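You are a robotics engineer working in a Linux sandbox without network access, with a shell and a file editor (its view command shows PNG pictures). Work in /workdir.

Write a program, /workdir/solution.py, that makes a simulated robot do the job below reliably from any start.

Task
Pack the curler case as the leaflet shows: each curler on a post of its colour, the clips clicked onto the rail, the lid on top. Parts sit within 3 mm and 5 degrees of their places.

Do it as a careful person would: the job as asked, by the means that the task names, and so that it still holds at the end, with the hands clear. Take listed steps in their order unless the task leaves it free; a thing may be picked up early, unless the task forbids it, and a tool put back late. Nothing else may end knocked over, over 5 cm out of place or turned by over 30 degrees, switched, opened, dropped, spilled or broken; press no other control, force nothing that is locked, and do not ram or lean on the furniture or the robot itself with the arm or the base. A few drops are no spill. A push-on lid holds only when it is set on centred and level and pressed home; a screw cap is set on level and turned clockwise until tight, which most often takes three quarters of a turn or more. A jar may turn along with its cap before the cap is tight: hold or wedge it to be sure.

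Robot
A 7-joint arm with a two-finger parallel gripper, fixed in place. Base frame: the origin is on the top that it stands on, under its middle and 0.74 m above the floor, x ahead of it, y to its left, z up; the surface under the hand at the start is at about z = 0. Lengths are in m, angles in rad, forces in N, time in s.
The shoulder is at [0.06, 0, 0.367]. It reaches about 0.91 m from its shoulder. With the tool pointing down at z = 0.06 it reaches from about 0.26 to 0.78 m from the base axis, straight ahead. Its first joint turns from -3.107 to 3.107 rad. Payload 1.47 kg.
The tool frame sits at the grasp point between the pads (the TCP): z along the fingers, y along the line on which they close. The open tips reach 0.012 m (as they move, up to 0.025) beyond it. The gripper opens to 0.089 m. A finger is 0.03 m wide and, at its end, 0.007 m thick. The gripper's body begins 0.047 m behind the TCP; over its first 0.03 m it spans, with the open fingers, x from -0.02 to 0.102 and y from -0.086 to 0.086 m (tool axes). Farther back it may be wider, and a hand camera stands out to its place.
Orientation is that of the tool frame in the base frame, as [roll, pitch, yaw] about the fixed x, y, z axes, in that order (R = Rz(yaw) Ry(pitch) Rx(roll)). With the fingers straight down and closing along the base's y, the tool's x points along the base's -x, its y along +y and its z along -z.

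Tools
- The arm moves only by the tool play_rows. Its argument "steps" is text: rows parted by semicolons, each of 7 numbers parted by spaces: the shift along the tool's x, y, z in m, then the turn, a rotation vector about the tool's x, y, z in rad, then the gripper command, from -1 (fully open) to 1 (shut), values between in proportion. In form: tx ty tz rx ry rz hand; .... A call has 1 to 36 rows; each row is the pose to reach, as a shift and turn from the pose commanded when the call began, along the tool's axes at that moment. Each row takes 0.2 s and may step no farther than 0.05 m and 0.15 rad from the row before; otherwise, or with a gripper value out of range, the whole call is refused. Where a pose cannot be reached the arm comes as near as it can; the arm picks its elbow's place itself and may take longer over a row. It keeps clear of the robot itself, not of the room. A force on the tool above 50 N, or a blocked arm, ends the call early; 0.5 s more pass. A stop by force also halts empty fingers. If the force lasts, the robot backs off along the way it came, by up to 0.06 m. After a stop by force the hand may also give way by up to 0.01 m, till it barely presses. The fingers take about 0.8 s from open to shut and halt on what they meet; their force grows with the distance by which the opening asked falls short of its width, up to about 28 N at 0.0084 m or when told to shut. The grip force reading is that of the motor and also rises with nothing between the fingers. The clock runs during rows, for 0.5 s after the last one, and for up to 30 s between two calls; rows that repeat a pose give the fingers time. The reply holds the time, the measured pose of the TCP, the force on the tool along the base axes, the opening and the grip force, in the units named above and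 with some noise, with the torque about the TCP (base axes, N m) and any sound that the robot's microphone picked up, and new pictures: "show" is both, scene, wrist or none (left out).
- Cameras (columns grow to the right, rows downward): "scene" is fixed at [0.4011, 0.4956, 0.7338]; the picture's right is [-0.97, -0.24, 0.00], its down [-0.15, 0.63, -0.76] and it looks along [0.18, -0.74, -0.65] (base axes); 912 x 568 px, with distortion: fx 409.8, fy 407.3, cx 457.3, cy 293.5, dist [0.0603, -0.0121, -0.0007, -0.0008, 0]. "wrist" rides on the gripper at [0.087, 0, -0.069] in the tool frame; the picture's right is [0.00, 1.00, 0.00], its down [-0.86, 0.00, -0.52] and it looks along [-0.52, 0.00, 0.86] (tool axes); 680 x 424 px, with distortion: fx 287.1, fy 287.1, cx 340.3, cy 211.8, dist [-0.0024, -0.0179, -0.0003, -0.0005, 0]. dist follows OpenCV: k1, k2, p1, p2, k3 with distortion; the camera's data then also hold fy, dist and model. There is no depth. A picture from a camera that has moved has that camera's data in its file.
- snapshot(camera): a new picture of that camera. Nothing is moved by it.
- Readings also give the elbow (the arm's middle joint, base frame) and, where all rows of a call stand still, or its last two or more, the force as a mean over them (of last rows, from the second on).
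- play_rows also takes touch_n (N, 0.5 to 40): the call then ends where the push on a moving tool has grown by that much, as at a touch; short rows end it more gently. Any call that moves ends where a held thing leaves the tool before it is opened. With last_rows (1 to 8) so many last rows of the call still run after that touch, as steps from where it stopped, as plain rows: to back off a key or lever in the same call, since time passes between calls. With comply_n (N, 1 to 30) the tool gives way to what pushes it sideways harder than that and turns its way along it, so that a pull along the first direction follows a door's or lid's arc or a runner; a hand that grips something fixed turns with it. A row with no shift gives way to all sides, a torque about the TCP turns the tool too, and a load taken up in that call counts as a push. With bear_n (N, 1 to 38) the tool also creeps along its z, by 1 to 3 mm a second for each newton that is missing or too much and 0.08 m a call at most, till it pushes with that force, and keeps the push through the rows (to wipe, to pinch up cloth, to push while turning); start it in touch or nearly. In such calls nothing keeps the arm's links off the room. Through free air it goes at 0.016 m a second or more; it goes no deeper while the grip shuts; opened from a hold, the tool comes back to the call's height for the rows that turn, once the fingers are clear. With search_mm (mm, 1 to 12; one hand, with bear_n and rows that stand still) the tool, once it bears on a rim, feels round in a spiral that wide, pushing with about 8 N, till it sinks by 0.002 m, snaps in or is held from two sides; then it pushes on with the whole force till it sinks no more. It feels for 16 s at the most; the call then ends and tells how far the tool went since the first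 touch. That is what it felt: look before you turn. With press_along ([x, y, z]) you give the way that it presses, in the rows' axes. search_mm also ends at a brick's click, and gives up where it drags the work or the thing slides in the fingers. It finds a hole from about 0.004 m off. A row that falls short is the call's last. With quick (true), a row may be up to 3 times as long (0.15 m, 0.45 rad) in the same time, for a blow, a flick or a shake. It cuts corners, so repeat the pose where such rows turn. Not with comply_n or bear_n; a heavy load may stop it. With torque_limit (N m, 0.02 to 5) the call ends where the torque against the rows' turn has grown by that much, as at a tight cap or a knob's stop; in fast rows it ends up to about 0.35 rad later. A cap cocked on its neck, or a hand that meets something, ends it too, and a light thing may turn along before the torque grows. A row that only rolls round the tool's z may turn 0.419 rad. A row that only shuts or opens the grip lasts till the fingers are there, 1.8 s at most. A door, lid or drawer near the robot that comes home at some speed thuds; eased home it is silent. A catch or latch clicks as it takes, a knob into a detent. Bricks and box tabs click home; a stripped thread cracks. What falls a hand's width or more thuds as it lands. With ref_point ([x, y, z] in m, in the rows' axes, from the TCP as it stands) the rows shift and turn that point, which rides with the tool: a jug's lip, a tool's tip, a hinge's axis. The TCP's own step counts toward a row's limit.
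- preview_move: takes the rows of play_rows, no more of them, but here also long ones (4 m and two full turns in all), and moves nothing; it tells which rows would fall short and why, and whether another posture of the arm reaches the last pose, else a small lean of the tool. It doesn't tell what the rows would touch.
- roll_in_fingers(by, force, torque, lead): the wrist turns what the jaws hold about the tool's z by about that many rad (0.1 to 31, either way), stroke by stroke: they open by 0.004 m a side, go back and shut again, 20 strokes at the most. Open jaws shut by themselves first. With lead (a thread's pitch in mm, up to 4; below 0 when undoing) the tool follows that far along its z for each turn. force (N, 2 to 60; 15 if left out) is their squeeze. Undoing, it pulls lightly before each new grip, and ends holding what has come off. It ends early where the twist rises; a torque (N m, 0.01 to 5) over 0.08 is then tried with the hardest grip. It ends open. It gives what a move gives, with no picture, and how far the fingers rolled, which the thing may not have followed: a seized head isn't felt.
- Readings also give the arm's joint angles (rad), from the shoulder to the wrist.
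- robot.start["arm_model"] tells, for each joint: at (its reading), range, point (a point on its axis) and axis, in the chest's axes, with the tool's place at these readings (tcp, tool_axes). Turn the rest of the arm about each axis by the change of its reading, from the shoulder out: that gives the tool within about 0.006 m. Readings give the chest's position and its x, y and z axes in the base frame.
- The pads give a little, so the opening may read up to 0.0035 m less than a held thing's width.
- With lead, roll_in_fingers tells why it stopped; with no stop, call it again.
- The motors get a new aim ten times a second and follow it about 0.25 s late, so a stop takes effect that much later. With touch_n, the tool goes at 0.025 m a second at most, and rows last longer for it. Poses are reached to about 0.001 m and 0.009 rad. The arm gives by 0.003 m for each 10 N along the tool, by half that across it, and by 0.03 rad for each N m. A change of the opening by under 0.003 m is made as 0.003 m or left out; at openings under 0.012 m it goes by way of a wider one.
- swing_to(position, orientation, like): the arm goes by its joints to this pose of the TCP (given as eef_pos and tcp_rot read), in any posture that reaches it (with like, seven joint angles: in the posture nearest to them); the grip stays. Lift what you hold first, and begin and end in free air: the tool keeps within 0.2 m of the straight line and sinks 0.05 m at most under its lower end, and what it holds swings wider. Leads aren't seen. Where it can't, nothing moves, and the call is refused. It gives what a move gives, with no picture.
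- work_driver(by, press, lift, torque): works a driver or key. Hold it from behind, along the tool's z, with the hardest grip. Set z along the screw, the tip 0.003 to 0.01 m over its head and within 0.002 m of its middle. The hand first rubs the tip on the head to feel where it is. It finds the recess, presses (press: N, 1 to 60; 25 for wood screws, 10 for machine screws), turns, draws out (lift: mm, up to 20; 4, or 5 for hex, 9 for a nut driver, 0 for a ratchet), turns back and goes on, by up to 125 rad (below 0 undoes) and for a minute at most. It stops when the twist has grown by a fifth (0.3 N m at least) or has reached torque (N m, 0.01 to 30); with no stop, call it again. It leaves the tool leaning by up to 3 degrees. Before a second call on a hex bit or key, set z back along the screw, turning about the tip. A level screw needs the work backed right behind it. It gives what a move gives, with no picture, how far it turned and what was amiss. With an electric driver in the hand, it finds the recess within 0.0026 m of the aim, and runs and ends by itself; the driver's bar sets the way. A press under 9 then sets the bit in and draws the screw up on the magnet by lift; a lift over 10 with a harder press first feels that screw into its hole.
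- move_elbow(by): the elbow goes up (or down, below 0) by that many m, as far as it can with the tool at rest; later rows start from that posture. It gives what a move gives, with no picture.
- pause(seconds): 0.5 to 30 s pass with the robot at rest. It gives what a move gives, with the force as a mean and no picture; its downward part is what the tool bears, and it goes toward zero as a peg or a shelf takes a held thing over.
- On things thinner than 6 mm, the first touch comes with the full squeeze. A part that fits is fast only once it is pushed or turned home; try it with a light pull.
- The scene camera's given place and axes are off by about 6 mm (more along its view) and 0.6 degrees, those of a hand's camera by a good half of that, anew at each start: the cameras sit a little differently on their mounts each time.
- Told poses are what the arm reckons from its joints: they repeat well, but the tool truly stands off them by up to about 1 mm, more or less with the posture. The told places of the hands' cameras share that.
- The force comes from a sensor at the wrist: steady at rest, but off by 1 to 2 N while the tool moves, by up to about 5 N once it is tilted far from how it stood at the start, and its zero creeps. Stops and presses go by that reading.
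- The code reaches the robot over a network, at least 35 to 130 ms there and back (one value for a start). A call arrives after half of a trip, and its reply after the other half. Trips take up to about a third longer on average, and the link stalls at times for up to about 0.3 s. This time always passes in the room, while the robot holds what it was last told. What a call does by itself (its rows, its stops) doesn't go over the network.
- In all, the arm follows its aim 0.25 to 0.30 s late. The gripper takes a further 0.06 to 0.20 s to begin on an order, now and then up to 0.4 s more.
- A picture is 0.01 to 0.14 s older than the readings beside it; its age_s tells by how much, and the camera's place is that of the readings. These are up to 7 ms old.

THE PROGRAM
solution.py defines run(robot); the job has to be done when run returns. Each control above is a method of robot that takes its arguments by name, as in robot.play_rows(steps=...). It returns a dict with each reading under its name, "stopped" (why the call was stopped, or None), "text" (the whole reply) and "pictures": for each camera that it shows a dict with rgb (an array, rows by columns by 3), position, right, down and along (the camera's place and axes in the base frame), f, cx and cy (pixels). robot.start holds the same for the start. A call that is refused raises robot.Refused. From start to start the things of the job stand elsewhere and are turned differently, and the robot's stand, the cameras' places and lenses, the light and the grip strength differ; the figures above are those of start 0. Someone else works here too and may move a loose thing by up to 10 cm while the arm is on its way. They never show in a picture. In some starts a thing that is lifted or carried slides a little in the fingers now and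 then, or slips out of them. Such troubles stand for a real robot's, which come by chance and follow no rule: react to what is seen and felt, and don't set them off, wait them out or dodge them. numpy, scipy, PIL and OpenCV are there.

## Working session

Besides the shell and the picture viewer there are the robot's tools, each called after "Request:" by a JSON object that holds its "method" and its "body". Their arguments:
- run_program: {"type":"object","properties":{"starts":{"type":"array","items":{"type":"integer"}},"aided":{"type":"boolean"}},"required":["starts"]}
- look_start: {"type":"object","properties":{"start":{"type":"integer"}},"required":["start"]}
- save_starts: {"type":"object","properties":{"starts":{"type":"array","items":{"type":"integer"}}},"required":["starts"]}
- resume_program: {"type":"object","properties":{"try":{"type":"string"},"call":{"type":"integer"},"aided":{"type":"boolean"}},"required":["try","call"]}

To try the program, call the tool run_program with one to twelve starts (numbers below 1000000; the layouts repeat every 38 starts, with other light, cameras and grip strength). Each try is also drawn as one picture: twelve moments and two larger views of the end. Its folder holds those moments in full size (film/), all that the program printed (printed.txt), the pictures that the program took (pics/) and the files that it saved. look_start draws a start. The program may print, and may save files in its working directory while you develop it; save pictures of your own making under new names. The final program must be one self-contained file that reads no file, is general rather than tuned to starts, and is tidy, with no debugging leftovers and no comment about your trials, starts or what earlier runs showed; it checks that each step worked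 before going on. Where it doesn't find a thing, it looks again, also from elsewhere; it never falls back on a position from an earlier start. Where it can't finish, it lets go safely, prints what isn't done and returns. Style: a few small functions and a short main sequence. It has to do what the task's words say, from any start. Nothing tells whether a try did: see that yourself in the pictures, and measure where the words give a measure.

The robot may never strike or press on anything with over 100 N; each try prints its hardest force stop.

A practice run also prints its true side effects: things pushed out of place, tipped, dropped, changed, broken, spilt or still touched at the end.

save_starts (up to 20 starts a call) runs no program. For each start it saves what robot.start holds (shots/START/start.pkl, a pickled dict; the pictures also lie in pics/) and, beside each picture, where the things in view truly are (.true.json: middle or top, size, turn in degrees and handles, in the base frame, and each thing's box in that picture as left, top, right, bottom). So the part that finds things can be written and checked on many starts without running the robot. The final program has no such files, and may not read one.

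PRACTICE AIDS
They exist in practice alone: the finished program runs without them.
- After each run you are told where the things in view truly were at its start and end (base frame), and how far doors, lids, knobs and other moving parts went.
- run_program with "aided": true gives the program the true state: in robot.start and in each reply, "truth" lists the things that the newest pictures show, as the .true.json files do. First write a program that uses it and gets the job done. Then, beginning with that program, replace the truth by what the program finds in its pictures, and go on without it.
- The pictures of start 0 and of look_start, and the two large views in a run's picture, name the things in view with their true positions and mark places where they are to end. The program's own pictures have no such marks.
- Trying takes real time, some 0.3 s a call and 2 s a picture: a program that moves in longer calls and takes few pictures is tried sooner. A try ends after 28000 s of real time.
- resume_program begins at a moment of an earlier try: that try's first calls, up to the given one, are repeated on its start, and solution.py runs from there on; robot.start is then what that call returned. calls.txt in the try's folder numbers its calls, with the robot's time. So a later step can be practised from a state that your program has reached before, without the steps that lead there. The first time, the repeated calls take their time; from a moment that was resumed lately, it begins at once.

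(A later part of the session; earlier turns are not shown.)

Request:
{"method": "run_program", "body": {"starts": [2,4], "aided": true}}

```text
start 2: the program ran to its end; ended at 1039 s after 537 calls; force stops 0; side effects: none; picture: runs/010_start2/film.png
truly, at the start (base frame, m): large purple curler middle [0.339, 0.114, 0.045], turned 135.0 degrees; large purple curler middle [0.384, -0.033, 0.045], turned 135.0 degrees; large purple curler middle [0.285, -0.036, 0.045], turned 135.0 degrees; medium teal curler middle [0.435, 0.018, 0.045], turned 135.0 degrees; medium teal curler middle [0.288, 0.063, 0.045], turned 135.0 degrees; medium teal curler middle [0.333, -0.084, 0.045], turned 135.0 degrees; small orange curler middle [0.387, 0.066, 0.045], turned 135.0 degrees; small orange curler middle [0.336, 0.015, 0.045], turned 135.0 degrees; small orange curler middle [0.237, 0.012, 0.045], turned 135.0 degrees; curler case lid middle [0.614, -0.373, 0.06], turned 135.0 degrees; pink curler clip middle [0.778, -0.311, 0.031], turned 135.0 degrees; pink curler clip middle [0.737, -0.27, 0.031], turned 135.0 degrees; pink curler clip middle [0.696, -0.229, 0.031], turned 135.0 degrees; pink curler clip middle [0.655, -0.188, 0.031], turned 135.0 degrees
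truly, at the end (base frame, m): large purple curler middle [0.339, 0.114, 0.045], turned 135.0 degrees; large purple curler middle [0.384, -0.033, 0.045], turned 135.0 degrees; large purple curler middle [0.285, -0.036, 0.045], turned 135.0 degrees; medium teal curler middle [0.435, 0.018, 0.045], turned 135.0 degrees; medium teal curler middle [0.288, 0.063, 0.045], turned 135.0 degrees; medium teal curler middle [0.333, -0.084, 0.045], turned 135.0 degrees; small orange curler middle [0.387, 0.066, 0.045], turned 135.0 degrees; small orange curler middle [0.336, 0.015, 0.045], turned 135.0 degrees; small orange curler middle [0.237, 0.012, 0.045], turned 135.0 degrees; curler case lid middle [0.614, -0.373, 0.06], turned 135.0 degrees; pink curler clip middle [0.778, -0.311, 0.031], turned 135.0 degrees; pink curler clip middle [0.737, -0.27, 0.031], turned 135.0 degrees; pink curler clip middle [0.696, -0.229, 0.031], turned 135.0 degrees; pink curler clip middle [0.655, -0.188, 0.031], turned 135.0 degrees; curler case middle [0.474, -0.17, 0.051], turned 135.0 degrees; roller case work board middle [0.474, -0.17, 0.009], turned 135.0 degrees
gain: the robot refused a move: it found no way there; nothing moved
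Looking again: the robot refused a move: it found no way there; nothing moved
Looking again: the robot refused a move: it found no way there; nothing moved
Looking again: the robot refused a move: it found no way there; nothing moved
Looking again: the robot refused a move: it found no way there; nothing moved
Looking again: the robot refused a move: it found no way there; nothing moved
Looking again: the robot refused a move: it found no way there; nothing moved
Looking again: the robot refused a move: it found no way there; nothing moved
Looking again: the robot refused a move: it found no way there; nothing moved
Looking again: the robot refused a move: it found no way there; nothing moved
Looking again: the robot refused a move: it found no way there; nothing moved
Looking again: the robot refused a move: it found no way there; nothing moved
Looking again: the robot refused a move: it found no way there; nothing moved
Looking again: the robot refused a move: it found no way there; nothing moved
Looking again: the robot refused a move: it found no way there; nothing moved
Looking again: the robot refused a move: it found no way there; nothing moved
Looking again: the robot refused a move: it found no way there; nothing moved
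Looking again: the robot refused a move: it found no way there; nothing moved
Looking again: the robot refused a move: it found no way there; nothing moved
Looking again: the robot refused a move: it found no way there; nothing moved
Looking again: the robot refused a move: it found no way there; nothing moved
Looking again: the robot refused a move: it found no way there; nothing moved
Looking again: the robot refused a move: it found no way there; nothing moved
Looking again: the robot refused a move: it found no way there; nothing moved
Looking again: the robot refused a move: it found no way there; nothing moved
Looking again: the robot refused a move: it found no way there; nothing moved
Looking again: the robot refused a move: it found no way there; nothing moved
Looking again: the robot refused a move: it found no way there; nothing moved
Looking again: the robot refused a move: it found no way there; nothing moved
Looking again: the robot refused a move: it found no way there; nothing moved
Not packed: purple curler, purple curler, purple curler, teal curler, teal curler, teal curler, orange curler, orange curler, orange curler, clip, clip, clip, clip, lid

start 4: the program ran to its end; ended at 1042 s after 537 calls; force stops 0; side effects: none; picture: runs/010_start4/film.png
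truly, at the start (base frame, m): large purple curler middle [0.339, 0.114, 0.045], turned 135.0 degrees; large purple curler middle [0.384, -0.033, 0.045], turned 135.0 degrees; large purple curler middle [0.285, -0.036, 0.045], turned 135.0 degrees; medium teal curler middle [0.435, 0.018, 0.045], turned 135.0 degrees; medium teal curler middle [0.288, 0.063, 0.045], turned 135.0 degrees; medium teal curler middle [0.333, -0.084, 0.045], turned 135.0 degrees; small orange curler middle [0.387, 0.066, 0.045], turned 135.0 degrees; small orange curler middle [0.336, 0.015, 0.045], turned 135.0 degrees; small orange curler middle [0.237, 0.012, 0.045], turned 135.0 degrees; curler case lid middle [0.614, -0.373, 0.06], turned 135.0 degrees; pink curler clip middle [0.778, -0.311, 0.031], turned 135.0 degrees; pink curler clip middle [0.737, -0.27, 0.031], turned 135.0 degrees; pink curler clip middle [0.696, -0.229, 0.031], turned 135.0 degrees; pink curler clip middle [0.655, -0.188, 0.031], turned 135.0 degrees; curler case middle [0.474, -0.17, 0.051], turned 135.0 degrees; roller case work board middle [0.474, -0.17, 0.009], turned 135.0 degrees
truly, at the end (base frame, m): large purple curler middle [0.339, 0.114, 0.045], turned 135.0 degrees; large purple curler middle [0.384, -0.033, 0.045], turned 135.0 degrees; large purple curler middle [0.285, -0.036, 0.045], turned 135.0 degrees; medium teal curler middle [0.435, 0.018, 0.045], turned 135.0 degrees; medium teal curler middle [0.288, 0.063, 0.045], turned 135.0 degrees; medium teal curler middle [0.333, -0.084, 0.045], turned 135.0 degrees; small orange curler middle [0.387, 0.066, 0.045], turned 135.0 degrees; small orange curler middle [0.336, 0.015, 0.045], turned 135.0 degrees; small orange curler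 middle [0.237, 0.012, 0.045], turned 135.0 degrees; curler case lid middle [0.614, -0.373, 0.06], turned 135.0 degrees; pink curler clip middle [0.778, -0.311, 0.031], turned 135.0 degrees; pink curler clip middle [0.737, -0.27, 0.031], turned 135.0 degrees; pink curler clip middle [0.696, -0.229, 0.031], turned 135.0 degrees; pink curler clip middle [0.655, -0.188, 0.031], turned 135.0 degrees; curler case middle [0.474, -0.17, 0.051], turned 135.0 degrees; roller case work board middle [0.474, -0.17, 0.009], turned 135.0 degrees
gain: the robot refused a move: it found no way there; nothing moved
Looking again: the robot refused a move: it found no way there; nothing moved
Looking again: the robot refused a move: it found no way there; nothing moved
Looking again: the robot refused a move: it found no way there; nothing moved
Looking again: the robot refused a move: it found no way there; nothing moved
Looking again: the robot refused a move: it found no way there; nothing moved
Looking again: the robot refused a move: it found no way there; nothing moved
Looking again: the robot refused a move: it found no way there; nothing moved
Looking again: the robot refused a move: it found no way there; nothing moved
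Looking again: the robot refused a move: it found no way there; nothing moved
Looking again: the robot refused a move: it found no way there; nothing moved
Looking again: the robot refused a move: it found no way there; nothing moved
Looking again: the robot refused a move: it found no way there; nothing moved
Looking again: the robot refused a move: it found no way there; nothing moved
Looking again: the robot refused a move: it found no way there; nothing moved
Looking again: the robot refused a move: it found no way there; nothing moved
Looking again: the robot refused a move: it found no way there; nothing moved
Looking again: the robot refused a move: it found no way there; nothing moved
Looking again: the robot refused a move: it found no way there; nothing moved
Looking again: the robot refused a move: it found no way there; nothing moved
Looking again: the robot refused a move: it found no way there; nothing moved
Looking again: the robot refused a move: it found no way there; nothing moved
Looking again: the robot refused a move: it found no way there; nothing moved
Looking again: the robot refused a move: it found no way there; nothing moved
Looking again: the robot refused a move: it found no way there; nothing moved
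Looking again: the robot refused a move: it found no way there; nothing moved
Looking again: the robot refused a move: it found no way there; nothing moved
Looking again: the robot refused a move: it found no way there; nothing moved
Looking again: the robot refused a move: it found no way there; nothing moved
Looking again: the robot refused a move: it found no way there; nothing moved
Not packed: purple curler, purple curler, purple curler, teal curler, teal curler, teal curler, orange curler, orange curler, orange curler, clip, clip, clip, clip, lid
```

```bash
cd /workdir; head -75 runs/010_start2/log.txt | cut -c1-220
```

```text
    c1 t1 r4  [396.1 239.1 379.8] F [-0.1, 0.0, 0.1] gap 0.0889 j [-0.12  2.12 -0.03  1.24 -2.5 ] mean force: [-0.14, -0.04, 0.18]
    c2 t5 swing  [460.1  -0.1 367.2] F [0.2, -1.0, -0.3] gap 0.0889 j [ 0.02  2.57  0.01  0.72 -0.01] 
  look 1
    c4 t10 r21  [ 488.7 -181.7  180.1] F [-0.2, 0.0, 0.0] gap 0.0889 j [-0.    2.24  0.    0.69  1.74] mean force: [-0.08, 0.03, -0.16]
  look 2
    c6 t12 r6  [ 519.4 -135.7  169.2] F [0.0, 0.7, 0.5] gap 0.0889 j [-0.05  2.02 -0.44  0.97  2.31] mean force: [-0.13, 0.71, 0.22]
  look 3
    c8 t17 r19  [ 488.8 -182.5  180.9] F [0.1, 0.1, 0.1] gap 0.0889 j [ 0.19  2.24 -0.06  0.7   0.04] mean force: [-0.08, 0.05, 0.1]
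  look 4
    c10 t19 r6  [ 539.4 -203.3  168.8] F [-0.4, 0.8, 0.1] gap 0.0889 j [ 0.16  1.49 -0.09  1.38  0.06] mean force: [-0.47, 0.82, 0.3]
  look 5
    c12 t23 r18  [ 489.4 -182.3  180.5] F [-0.1, 0.3, -0.1] gap 0.0889 j [ 0.51  2.24 -0.18  0.7  -1.62] mean force: [0.0, 0.08, -0.08]
    c13 t25 swing  [ 488.9 -182.6  231. ] F [0.1, -0.1, -0.2] gap 0.0889 j [ 0.02  2.2  -0.    0.83 -1.75] 
    c14 t26 r4  [ 489.5 -181.9  181. ] F [-0.1, 0.0, 0.3] gap 0.0889 j [ 0.02  2.24 -0.    0.69 -1.74] mean force: [0.0, -0.06, 0.01]
  look 6
    c16 t28 r6  [ 477.1 -235.8  169.5] F [0.0, -0.4, -0.2] gap 0.0889 j [ 0.06  2.03  0.44  0.96 -2.32] mean force: [-0.15, -0.34, -0.23]
  look 7
CAL mount [-2.23, 0.21, -3.05, 0.31, -0.97, -0.21] case [473.49, -170.08, 46.17, 0.0, 0.0, 2361.14]
    c18 t30 r1  [ 477.1 -235.7  169.6] F [0.0, -0.2, -0.3] gap 0.0889 j [ 0.06  2.03  0.44  0.96 -2.32] mean force: [-0.01, -0.35, -0.27]
    c19 t35 r22  [ 601.2 -274.7  227.7] F [-0.4, 0.1, 0.1] gap 0.0889 j [-0.44  1.44  0.29  1.18  0.48] 
    c20 t38 r13  [ 664.7 -288.9  257.1] F [0.0, 0.6, 0.1] gap 0.0889 j [-0.67  0.91  0.35  1.44  1.79] mean force: [-0.01, 0.62, 0.17]
    c21 t40 swing  [ 664.9 -290.1  307.8] F [0.2, 0.6, 0.0] gap 0.0889 j [ 0.    0.7  -0.18  1.59  1.97] 
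    c22 t41 r4  [ 664.6 -289.1  256.5] F [-0.2, 0.0, 0.1] gap 0.0889 j [-0.01  0.92 -0.18  1.41  2.01] mean force: [0.15, 0.17, -0.17]
  look 8
    c24 t44 r10  [ 508.9 -133.9  256.1] F [0.1, 0.3, 0.3] gap 0.0889 j [ 0.02  2.05 -0.2   1.05  2.25] mean force: [-0.25, 0.61, 0.33]
  look 9
    c26 t47 r10  [352.1  20.1 256.8] F [0.2, 0.5, 0.2] gap 0.0889 j [ 0.23  2.62 -0.04  1.07  2.5 ] mean force: [-0.19, 0.71, 0.15]
  look 10
    c28 t52 r22  [306.  -32.3 257. ] F [0.3, 0.0, 0.1] gap 0.0889 j [-0.42  2.88 -0.28  1.03  0.25] 
    c29 t55 r12  [282.6 -50.7 256.5] F [0.1, -0.2, 0.0] gap 0.0889 j [-0.7   2.97 -0.53  1.15 -0.68] mean force: [-0.1, -0.49, -0.05]
!! call Trouble: the robot refused a move: it found no way there; nothing moved
!! survey Trouble: the robot refused a move: it found no way there; nothing moved
    c30 t56 r1  [282.6 -50.7 256.6] F [0.0, -0.5, 0.0] gap 0.0889 j [-0.7   2.97 -0.53  1.15 -0.68] mean force: [0.02, -0.41, -0.08]
    c31 t61 r22  [ 601.5 -231.3  257. ] F [-0.2, 0.2, -0.2] gap 0.0889 j [-0.81  1.57  0.35  1.16  1.17] 
    c32 t63 r7  [ 664.7 -288.8  257.2] F [-0.2, -0.1, 0.2] gap 0.0889 j [-0.8   0.89  0.47  1.47  1.74] mean force: [0.06, 0.25, 0.35]
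    c33 t65 swing  [ 664.6 -290.4  307.3] F [0.0, 0.4, 0.0] gap 0.0889 j [ 0.    0.73 -0.19  1.57  1.98] 
    c34 t66 r4  [ 664.4 -288.6  257. ] F [0.1, 0.4, 0.2] gap 0.0889 j [-0.    0.92 -0.18  1.41  2.  ] mean force: [0.22, 0.25, -0.2]
  look 11
    c36 t69 r10  [ 508.6 -134.3  257.3] F [0.0, 0.5, 0.2] gap 0.0889 j [ 0.03  2.05 -0.19  1.05  2.24] mean force: [-0.22, 0.72, 0.18]
  look 12
    c38 t72 r10  [352.6  20.1 257.9] F [0.1, 0.4, 0.2] gap 0.0889 j [ 0.24  2.61 -0.03  1.08  2.48] mean force: [-0.4, 0.45, 0.14]
  look 13
    c40 t77 r22  [306.5 -31.9 257.7] F [0.3, 0.0, 0.1] gap 0.0889 j [-0.42  2.88 -0.27  1.03  0.25] 
    c41 t80 r12  [282.2 -50.2 257.4] F [0.2, -0.2, -0.3] gap 0.0889 j [-0.7   2.97 -0.54  1.15 -0.67] mean force: [-0.03, -0.5, -0.12]
!! call Trouble: the robot refused a move: it found no way there; nothing moved
!! survey Trouble: the robot refused a move: it found no way there; nothing moved
    c42 t81 r1  [282.2 -50.2 257.5] F [-0.1, -0.3, -0.2] gap 0.0889 j [-0.7   2.97 -0.54  1.15 -0.67] mean force: [0.07, -0.43, -0.09]
    c43 t86 r22  [ 601.2 -231.3  257.1] F [0.0, 0.1, 0.0] gap 0.0889 j [-0.82  1.58  0.35  1.15  1.17] 
    c44 t88 r7  [ 665.  -289.4  257.9] F [0.1, 0.5, 0.1] gap 0.0889 j [-0.8   0.88  0.48  1.48  1.74] mean force: [0.22, 0.53, 0.28]
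    c45 t90 swing  [ 664.5 -289.3  306.8] F [0.1, 0.4, -0.5] gap 0.0889 j [-0.    0.72 -0.18  1.58  1.98] 
    c46 t92 r4  [ 664.4 -289.5  257.1] F [-0.2, 0.5, 0.1] gap 0.0889 j [-0.01  0.92 -0.18  1.41  2.  ] mean force: [0.24, 0.38, -0.08]
  look 14
    c48 t94 r10  [ 509.2 -134.9  257.3] F [-0.1, 0.6, 0.2] gap 0.0889 j [ 0.02  2.05 -0.2   1.05  2.24] mean force: [-0.3, 0.59, 0.1]
  look 15
    c50 t97 r10  [352.3  19.6 258. ] F [0.0, 0.4, 0.2] gap 0.0889 j [ 0.24  2.62 -0.03  1.08  2.48] mean force: [-0.35, 0.64, 0.18]
  look 16
    c52 t102 r22  [306.  -32.5 257.4] F [0.1, 0.0, -0.2] gap 0.0889 j [-0.42  2.88 -0.27  1.03  0.24] 
    c53 t106 r12  [282.7 -50.5 257.6] F [0.1, -0.5, 0.0] gap 0.0889 j [-0.69  2.97 -0.53  1.15 -0.67] mean force: [-0.04, -0.49, -0.21]
!! call Trouble: the robot refused a move: it found no way there; nothing moved
!! survey Trouble: the robot refused a move: it found no way there; nothing moved
    c54 t106 r1  [282.7 -50.5 257.6] F [0.1, -0.4, 0.0] gap 0.0889 j [-0.69  2.97 -0.53  1.15 -0.67] mean force: [0.07, -0.42, -0.15]
    c55 t112 r22  [ 600.3 -232.9  257.1] F [0.3, 0.3, 0.4] gap 0.0889 j [-0.8   1.57  0.36  1.16  1.17] 
    c56 t114 r7  [ 664.9 -289.4  257.4] F [0.1, 0.4, 0.1] gap 0.0889 j [-0.8   0.9   0.47  1.46  1.74] mean force: [0.34, 0.38, 0.26]
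    c57 t115 swing  [ 664.9 -290.1  307.2] F [-0.3, 0.3, 0.3] gap 0.0889 j [-0.01  0.71 -0.18  1.58  1.98] 
    c58 t117 r4  [ 664.6 -289.   257.1] F [0.0, 0.4, 0.2] gap 0.0889 j [-0.01  0.91 -0.18  1.42  2.  ] mean force: [0.19, 0.43, -0.13]
  look 17
    c60 t120 r10  [ 507.6 -134.6  256.3] F [0.2, 0.0, 0.2] gap 0.0889 j [ 0.01  2.06 -0.2   1.05  2.24] mean force: [-0.16, 0.46, 0.21]
  look 18
    c62 t122 r10  [351.7  18.9 256.1] F [-0.1, 0.4, 0.1] gap 0.0889 j [ 0.24  2.62 -0.04  1.07  2.49] mean force: [-0.21, 0.46, 0.15]
  look 19
    c64 t128 r22  [305.6 -33.3 256.4] F [0.1, 0.0, -0.3] gap 0.0889 j [-0.43  2.88 -0.28  1.03  0.24] 
    c65 t131 r12  [282.  -51.3 257. ] F [0.1, -0.4, -0.3] gap 0.0889 j [-0.7   2.97 -0.53  1.15 -0.68] mean force: [0.09, -0.46, -0.18]
!! call Trouble: the robot refused a move: it found no way there; nothing moved
!! survey Trouble: the robot refused a move: it found no way there; nothing moved
    c66 t132 r1  [282.1 -51.3 257.1] F [0.0, -0.4, 0.0] gap 0.0889 j [-0.7   2.97 -0.53  1.15 -0.68] mean force: [0.11, -0.38, -0.09]
```

```bash
cd /workdir; cat dev/build.sh; wc -l dev/src/*; cat dev/src/1_parts.py dev/src/3_arm.py
```

```text
#!/bin/sh
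cd /workdir/dev
cat src/[0-9]_*.py > ../solution.py
[ "$1" = dbg ] && cat src/dbg.py >> ../solution.py
[ -n "$2" ] && cat src/$2.py >> ../solution.py
python -c "exec(open('/workdir/solution.py').read())" && wc -l ../solution.py
  201 dev/src/1_parts.py
  266 dev/src/2_see.py
  144 dev/src/3_arm.py
  125 dev/src/4_plan.py
  211 dev/src/5_job.py
   56 dev/src/dbg.py
 1003 total
"""Pack the curler case: curlers onto the posts of their colour, clips onto the rail, lid on top.

Poses are 4x4 matrices in the base frame; a part's frame has its origin in the middle of its foot.
"""
from dataclasses import dataclass
from itertools import product

import cv2
import numpy as np
from numpy import cos, pi, radians, sin
from numpy.linalg import inv, norm
from scipy.ndimage import binary_fill_holes
from scipy.optimize import least_squares
from scipy.spatial import ConvexHull
from scipy.spatial.transform import Rotation


class Trouble(Exception):
    """A step did not work."""


# ---------------------------------------------------------------- geometry

def pose(x=0.0, y=0.0, z=0.0, rx=0.0, ry=0.0, rz=0.0):
    """The pose with this shift and this rotation vector."""
    T = np.eye(4)
    T[:3, :3] = cv2.Rodrigues(np.array([rx, ry, rz], float))[0]
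    T[:3, 3] = x, y, z
    return T


def numbers(T):
    """Shift and rotation vector of a pose."""
    return np.r_[T[:3, 3], Rotation.from_matrix(T[:3, :3]).as_rotvec()]


def apply(T, points):
    return np.asarray(points) @ T[:3, :3].T + T[:3, 3]


def box(xs, ys, zs):
    return np.array(list(product(xs, ys, zs)), float)


def disc(radius, z, n=20):
    a = np.arange(n) * 2 * pi / n
    return np.c_[radius * cos(a), radius * sin(a), np.full(n, z)]


def prism(outline, half_length):
    """An x-z outline drawn out along y."""
    return np.array([(x, y, z) for x, z in outline for y in (-half_length, half_length)])


def wrap(angle):
    return (angle + pi) % (2 * pi) - pi


def tip_depth(opening):
    """How far the finger tips reach beyond the TCP; they swing on links."""
    return np.sqrt(0.0547 ** 2 - (opening / 2 - 0.0094) ** 2) - 0.030


DOWN = pose(rx=pi)
SHOULDER = np.array([0.06, 0, 0.367])
WIDE_OPEN, JAW_ROOM = 0.089, 0.008
JOINT_LIMITS = np.array([(-3, 3), (-1.9, 1.95), (-1, 1), (0.55, 3.1), (-1.7, 1.7), (0.1, 3), (-2.9, 2.9)])


# ---------------------------------------------------------------- the parts' shapes and colours

@dataclass
class Grip:
    tool: np.ndarray        # the tool's pose in the part's frame
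    width: float
    cost: float
    packs: bool             # leaves the part's foot free, so that it can be packed


@dataclass(eq=False)
class Kind:
    name: str
    colour: str
    pieces: list            # convex pieces in that colour
    body: np.ndarray        # corners of the whole part
    rests: list             # ways in which it can rest, upright first
    symmetry: int           # it looks the same after this fraction of a turn about its z
    grips: list
    entry: float            # how far above its place it may first touch the case
    cap: np.ndarray = None  # outline of a white cap on its top


@dataclass(eq=False)
class Thing:
    kind: Kind
    pose: np.ndarray

    @property
    def middle(self):
        return self.coloured.mean(0)

    @property
    def body(self):
        return apply(self.pose, self.kind.body)

    @property
    def coloured(self):
        return apply(self.pose, np.concatenate(self.kind.pieces))

    @property
    def solids(self):
        return [self.body] if self.kind is LID else [apply(self.pose, piece) for piece in self.kind.pieces]

    def moved(self, change):
        return Thing(self.kind, change @ self.pose)

    @property
    def upright(self):
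        return self.pose[2, 2] > 0.97


def packing_grip(height, turn, pitch, width, cost):
    """A grip from above whose finger tips end at this height on the part's axis."""
    return Grip(pose(z=height, rz=turn) @ DOWN @ pose(ry=pitch) @ pose(z=-tip_depth(width)), width, cost, True)


def righting_grips(body, height, closing, width):
    """Grips all round one line of closing, for a fallen part: as deep as may be without reaching past it."""
    grips, sides = [], np.r_[np.eye(3), -np.eye(3)]
    for pitch in np.arange(24) * pi / 12:
        options = []
        for aside, beyond in product(np.linspace(-0.009, 0.009, 7), np.linspace(-0.003, 0.009, 7)):
            tips = pose(z=height) @ closing @ pose(ry=pitch) @ pose(aside, 0, beyond)
            ahead = sides[sides @ tips[:3, 2] > 0.2].T
            if ((apply(tips, box((-0.015, 0.015), [0], [0])) @ ahead).max(0) < (body @ ahead).max(0) - 0.0025).all():
                options.append(Grip(tips @ pose(z=-tip_depth(width)), width, 2 - 100 * beyond + 30 * abs(aside), False))
        grips += sorted(options, key=lambda grip: grip.cost)[:1]
    return grips


def curler(colour, radius, cap_radius):
    body = np.r_[disc(radius, 0), disc(radius, 0.066)]
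    grips = [packing_grip(0.036, 0, radians(p), 2 * radius + 0.001, abs(p) / 15) for p in (0, -6, -12, -18, 10, 20, 30)]
    grips += righting_grips(body, 0.04, pose(), 2 * radius + 0.001) + righting_grips(body, 0.033, pose(rx=pi / 2), 0.066)[:6]
    return Kind(colour + " curler", colour, [body], body, [pose(), pose(ry=pi / 2), DOWN], 24, grips,
                entry=0.048, cap=disc(cap_radius, 0.066))


def clip():
    leg = [(0.0044, 0), (0.0112, 0), (0.012, 0.008), (0.0084, 0.021), (0.0028, 0.021), (0.0028, 0.003)]
    wing = [(0.004, 0.024), (0.007, 0.024), (0.0108, 0.037), (0.0079, 0.037)]
    pieces = [prism(outline, half) * (side, 1, 1) for outline, half in ((leg, 0.013), (wing, 0.009))
              for side in (1, -1)]
    pieces.append(box((-0.0084, 0.0084), (-0.013, 0.013), (0.021, 0.024)))
    pitches = radians([0, 8, -8, 16, -16, 22, -22, 28, -28])
    grips = [packing_grip(0.0265 + 0.0084 * abs(sin(p)), 0, p, 0.018, 2 * abs(p)) for p in pitches]
    grips += [packing_grip(0.0265, pi / 2, p, 0.0215, 1.5 + 2 * abs(p)) for p in pitches]
    body = np.concatenate(pieces)
    for height, closing, width in ((0.014, pose(), 0.026), (0.011, pose(rz=pi / 2), 0.024), (0.0185, pose(rx=pi / 2), 0.037)):
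        grips += righting_grips(body, height, closing, width)
    return Kind("clip", "pink", pieces, body, [pose(), pose(ry=radians(92)), pose(rx=pi / 2), DOWN], 2, grips, entry=0.024)


def lid():
    handle = box((-0.030, 0.030), (-0.006, 0.006), (0.077, 0.095))
    body = np.r_[box((-0.101, 0.101), (-0.081, 0.081), (0, 0.077)), handle]
    grips = [packing_grip(0.080 + 0.015 * abs(sin(p)), 0, p, 0.014, 3 * abs(p)) for p in radians([0, 8, -8, 16, -16, 24, -24])]
    return Kind("lid", "purple", [handle], body, [pose()], 2, grips, entry=0.013)


HUES = {"purple": (241, 290, 0.29), "teal": (165, 201, 0.38), "orange": (14, 31, 0.48), "pink": (295, 358, 0.17)}
PURPLE, TEAL, ORANGE = curler("purple", 0.018, 0.0145), curler("teal", 0.015, 0.0115), curler("orange", 0.012, 0.0085)
CLIP, LID = clip(), lid()
KINDS = PURPLE, TEAL, ORANGE, CLIP, LID

# The case's frame: origin in the middle of its floor, x toward the rail, y toward the purple posts.
POSTS = [(kind, pose(x, y)) for kind, y in ((PURPLE, 0.048), (TEAL, -0.002), (ORANGE, -0.048))
         for x in (-0.068, -0.018, 0.032)]
BAYS = [(CLIP, pose(0.076, y, 0.0095)) for y in (0.051, 0.017, -0.017, -0.051)]
SLOTS = POSTS + BAYS + [(LID, pose())]      # in the leaflet's order
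FLOOR_HEIGHT, BOARD_HEIGHT, POST_HEIGHT = 0.034, 0.012, 0.044
RING_RADII = {"purple": 0.012, "teal": 0.0106, "orange": 0.009}
BOARD_HALF, TRAY_HALF = np.array([0.35, 0.16]), np.array([0.106, 0.086])
CASE_BODIES = [box((-0.106, 0.106), (-0.086, 0.086), (-FLOOR_HEIGHT, 0.009)),
               box((-0.119, 0.119), (-0.03, 0.03), [-0.028]), box((-0.03, 0.03), (-0.099, 0.099), [-0.028]),
               box((0.069, 0.083), (-0.071, 0.071), (0, 0.030))]
CASE_BODIES += [apply(T, np.r_[disc(radius, 0, 8), disc(radius, POST_HEIGHT, 8)])
                for kind, T in POSTS for radius in [RING_RADII[kind.colour] - 0.003]]
# The hand keeps off the table, the board, the side on which the leaflet stands, and the robot's own stand.
SURROUNDINGS = [box((-2, 2), (-2, 2), [-FLOOR_HEIGHT - BOARD_HEIGHT]), box((-0.35, 0.35), (-0.16, 0.16), [-FLOOR_HEIGHT]),
                np.r_[box((-0.3, 0.3), (0.18, 0.5), [-FLOOR_HEIGHT]), box((-0.3, 0.3), (0.32, 0.5), [0.19])]]
STAND = [box((-0.15, 0.165), (-0.17, 0.17), [0.105]), disc(0.08, 0.45) + (0.06, 0, 0)]


def near_board(case, points, margin):
    return (abs(apply(inv(case), points)[..., :2]) < BOARD_HALF + margin).all(-1)


def laid(kind, T, z):
    """A part at pose T, raised or lowered till it rests on this height."""
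    return Thing(kind, pose(z=z - apply(T, kind.body)[:, 2].min()) @ T)


# ---------------------------------------------------------------- the arm

def heading(T):
    """Where the tool's x would point if the tool were set straight down."""
    return np.arctan2(T[..., 1, 0] + T[..., 0, 1], T[..., 0, 0] - T[..., 1, 1])


def split(T):
    """Bearing from the shoulder, distance, height, the tool's turn from that bearing, and its lean (2)."""
    x, y, z = T[:3, 3] - SHOULDER
    bearing = np.arctan2(y, x)
    turn = wrap(heading(T) - bearing)
    return np.r_[bearing, np.hypot(x, y), z, turn, numbers(pose(rz=-bearing) @ T @ DOWN @ pose(rz=-turn))[3:5]]


def join(bearing, distance, z, turn, lean_x=0.0, lean_y=0.0):
    return pose(*SHOULDER, rz=bearing) @ pose(distance, 0, z, lean_x, lean_y) @ pose(rz=turn) @ DOWN


def solve_joints(model, poses):
    """Joint angles, with the elbow upright, for many tool poses; NaN where there are none."""
    poses, free = np.array(poses), [0, 1, 3, 4, 5, 6]
    joints = np.tile([0, 0.3, 0, 1.9, 0, 1.0, 0], (len(poses), 1))
    joints[:, 0] = np.arctan2(poses[:, 1, 3], poses[:, 0, 3] - SHOULDER[0])
    joints[:, 6] = wrap(joints[:, 0] - heading(poses))
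    for _ in range(25):
        turn, shift, axes, pivots = Rotation.identity(len(poses)), np.array([SHOULDER * (0, 0, 1)]), [], []
        for angle, axis, point in zip((joints - model["at"]).T, model["axis"], model["point"]):
            axes.append(turn.apply(axis))
            pivots.append(shift + turn.apply(point))
            turn = turn * Rotation.from_rotvec(np.outer(angle, axis))
            shift = pivots[-1] - turn.apply(point)
        tcp = shift + turn.apply(model["tcp"])
        turn = turn * Rotation.from_matrix(np.transpose(model["tool_axes"]))
        error = np.c_[poses[:, :3, 3] - tcp, 0.3 * (Rotation.from_matrix(poses[:, :3, :3]) * turn.inv()).as_rotvec()]
        J = np.stack([np.c_[np.cross(axes[i], tcp - pivots[i]), 0.3 * axes[i]] for i in free], axis=1)
        step = np.linalg.solve(J @ J.transpose(0, 2, 1) + 1e-4 * np.eye(6), J @ error[..., None])[..., 0]
        joints[:, free] += np.clip(step, -0.3, 0.3)
    joints[norm(error, axis=1) > 0.001] = np.nan
    return joints


def strain(model, poses):
    """A cost that grows as these tool poses bring joints near limits or singularities; inf beyond them."""
    joints = solve_joints(model, poses)
    spare = np.minimum(joints - JOINT_LIMITS[:, 0], JOINT_LIMITS[:, 1] - joints)
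    return np.where((spare > 0).all(1), (np.clip(1 - spare / 0.3, 0, 1) ** 2).sum(1), np.inf)


def hand_points(opening):
    """Points on the outside of the fingers, the gripper, its camera and the wrist, in the tool's frame."""
    fingers = [box(np.linspace(-0.015, 0.015, 5), np.array([-1, 1]) * (opening / 2 + out), [tip_depth(opening) - up])
               for out, up in ((0, 0), (0.007, 0), (0.011, 0.015), (0.011, 0.027), (0.017, 0.042), (0.035, 0.060))]
    body = box((-0.022, 0.022), np.linspace(-1, 1, 7) * (opening / 2 + 0.042), (-0.043, -0.077))
    camera = box((0.05, 0.07, 0.088, 0.106), (-0.024, 0, 0.024), (-0.058, -0.09))
    back = box((-0.04, -0.058), (-0.025, 0, 0.025), (-0.072, -0.098, -0.125))
    wrist = [disc(0.04 - z / 12, z, 10) for z in (-0.12, -0.15, -0.18, -0.24, -0.3)]
    return np.concatenate([*fingers, body, camera, back, *wrist])


class Hand:
    """Moves the tool, works its jaws and takes its pictures."""

    def __init__(self, robot):
        self.robot, self.model, self.mount, self.opening = robot, robot.start["arm_model"], np.eye(4), WIDE_OPEN
        self.read(robot.start)
        self.aim = self.tool

    def read(self, reply):
        self.reply = reply
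        self.tool = pose(*reply["eef_pos"], *Rotation.from_euler("xyz", reply["tcp_rot"]).as_rotvec())

    def call(self, control, **arguments):
        try:
            self.read(control(**arguments))
        except self.robot.Refused as refusal:
            raise Trouble(f"the robot refused a move: {refusal}") from refusal

    def play(self, poses, **options):
        """One call with a row for each pose. Tells why it was stopped, if it was."""
        command = np.clip(1 - 2 * self.opening / WIDE_OPEN, -1, 1)
        rows = (np.r_[numbers(inv(self.aim) @ T), command] for T in poses)
        self.call(self.robot.play_rows, steps=";".join(" ".join(f"{v:.5f}" for v in row) for row in rows), **options)
        miss = numbers(inv(poses[-1]) @ self.tool)
        followed = not self.reply["stopped"] and "bear_n" not in options and norm(miss[:3]) < 0.003
        self.aim = poses[-1] @ pose(*miss / 2) if followed else self.tool
        return self.reply["stopped"]

    def glide(self, target, pace=0.03, **options):
        """Go to a pose by rows. Tells why that was stopped, if it was."""
        start, end = split(self.aim), split(target)
        bearing, _, _, turn, *lean = abs(end - start)
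        way = norm(target[:3, 3] - self.aim[:3, 3])
        count = int(max(way / pace, np.hypot(bearing + turn, norm(lean)) / 0.12)) + 1
        path = [join(*row) for row in np.linspace(start, end, count + 1)[1:]] + [target] * 2
        for first in range(0, len(path), 22):
            if self.play(path[first:first + 22], **options):
                return self.reply["stopped"]
        return None

    def is_at(self, target):
        miss = numbers(inv(target) @ self.tool)
        return norm(miss[:3]) < 0.005 and norm(miss[3:]) < 0.04

    def move(self, target, **options):
        stopped = self.glide(target, **options)
        if stopped or not self.is_at(target):
            raise Trouble(stopped or "the arm fell short")

    def swing(self, target):
        """Go to a pose by the joints, which also sets the elbow upright."""
        joints = solve_joints(self.model, [target])[0]
        if np.isnan(joints).any():
            raise Trouble("a pose is out of reach")
        self.call(self.robot.swing_to, position=target[:3, 3].tolist(), like=joints.tolist(),
                  orientation=Rotation.from_matrix(target[:3, :3]).as_euler("xyz").tolist())
        self.aim = self.tool

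    def travel(self, target):
        """Go to a pose in free air, and arrive with the elbow upright."""
        stopped = self.glide(target)
        if stopped:
            raise Trouble(stopped)
        if not self.is_at(target) or abs(self.reply["joint angles"][2]) > 0.3:
            self.swing(pose(z=0.05) @ target)
            self.move(target)

    def bear(self, force, seconds, **options):
        """Push straight down with this force; unless told otherwise, give way sideways."""
        self.play([self.aim] * round(seconds / 0.2), bear_n=force, press_along=(-self.aim[2, :3]).tolist(),
                  **(options or {"comply_n": 2}))

    def set_jaws(self, opening):
        self.opening = opening
        self.play([self.aim])

    @property
    def holding(self):
        return self.opening == 0 and self.reply["finger_gap"] > 0.008

    def look(self):
        return View(self.robot.snapshot(camera="wrist")["pictures"]["wrist"], self.mount)
```

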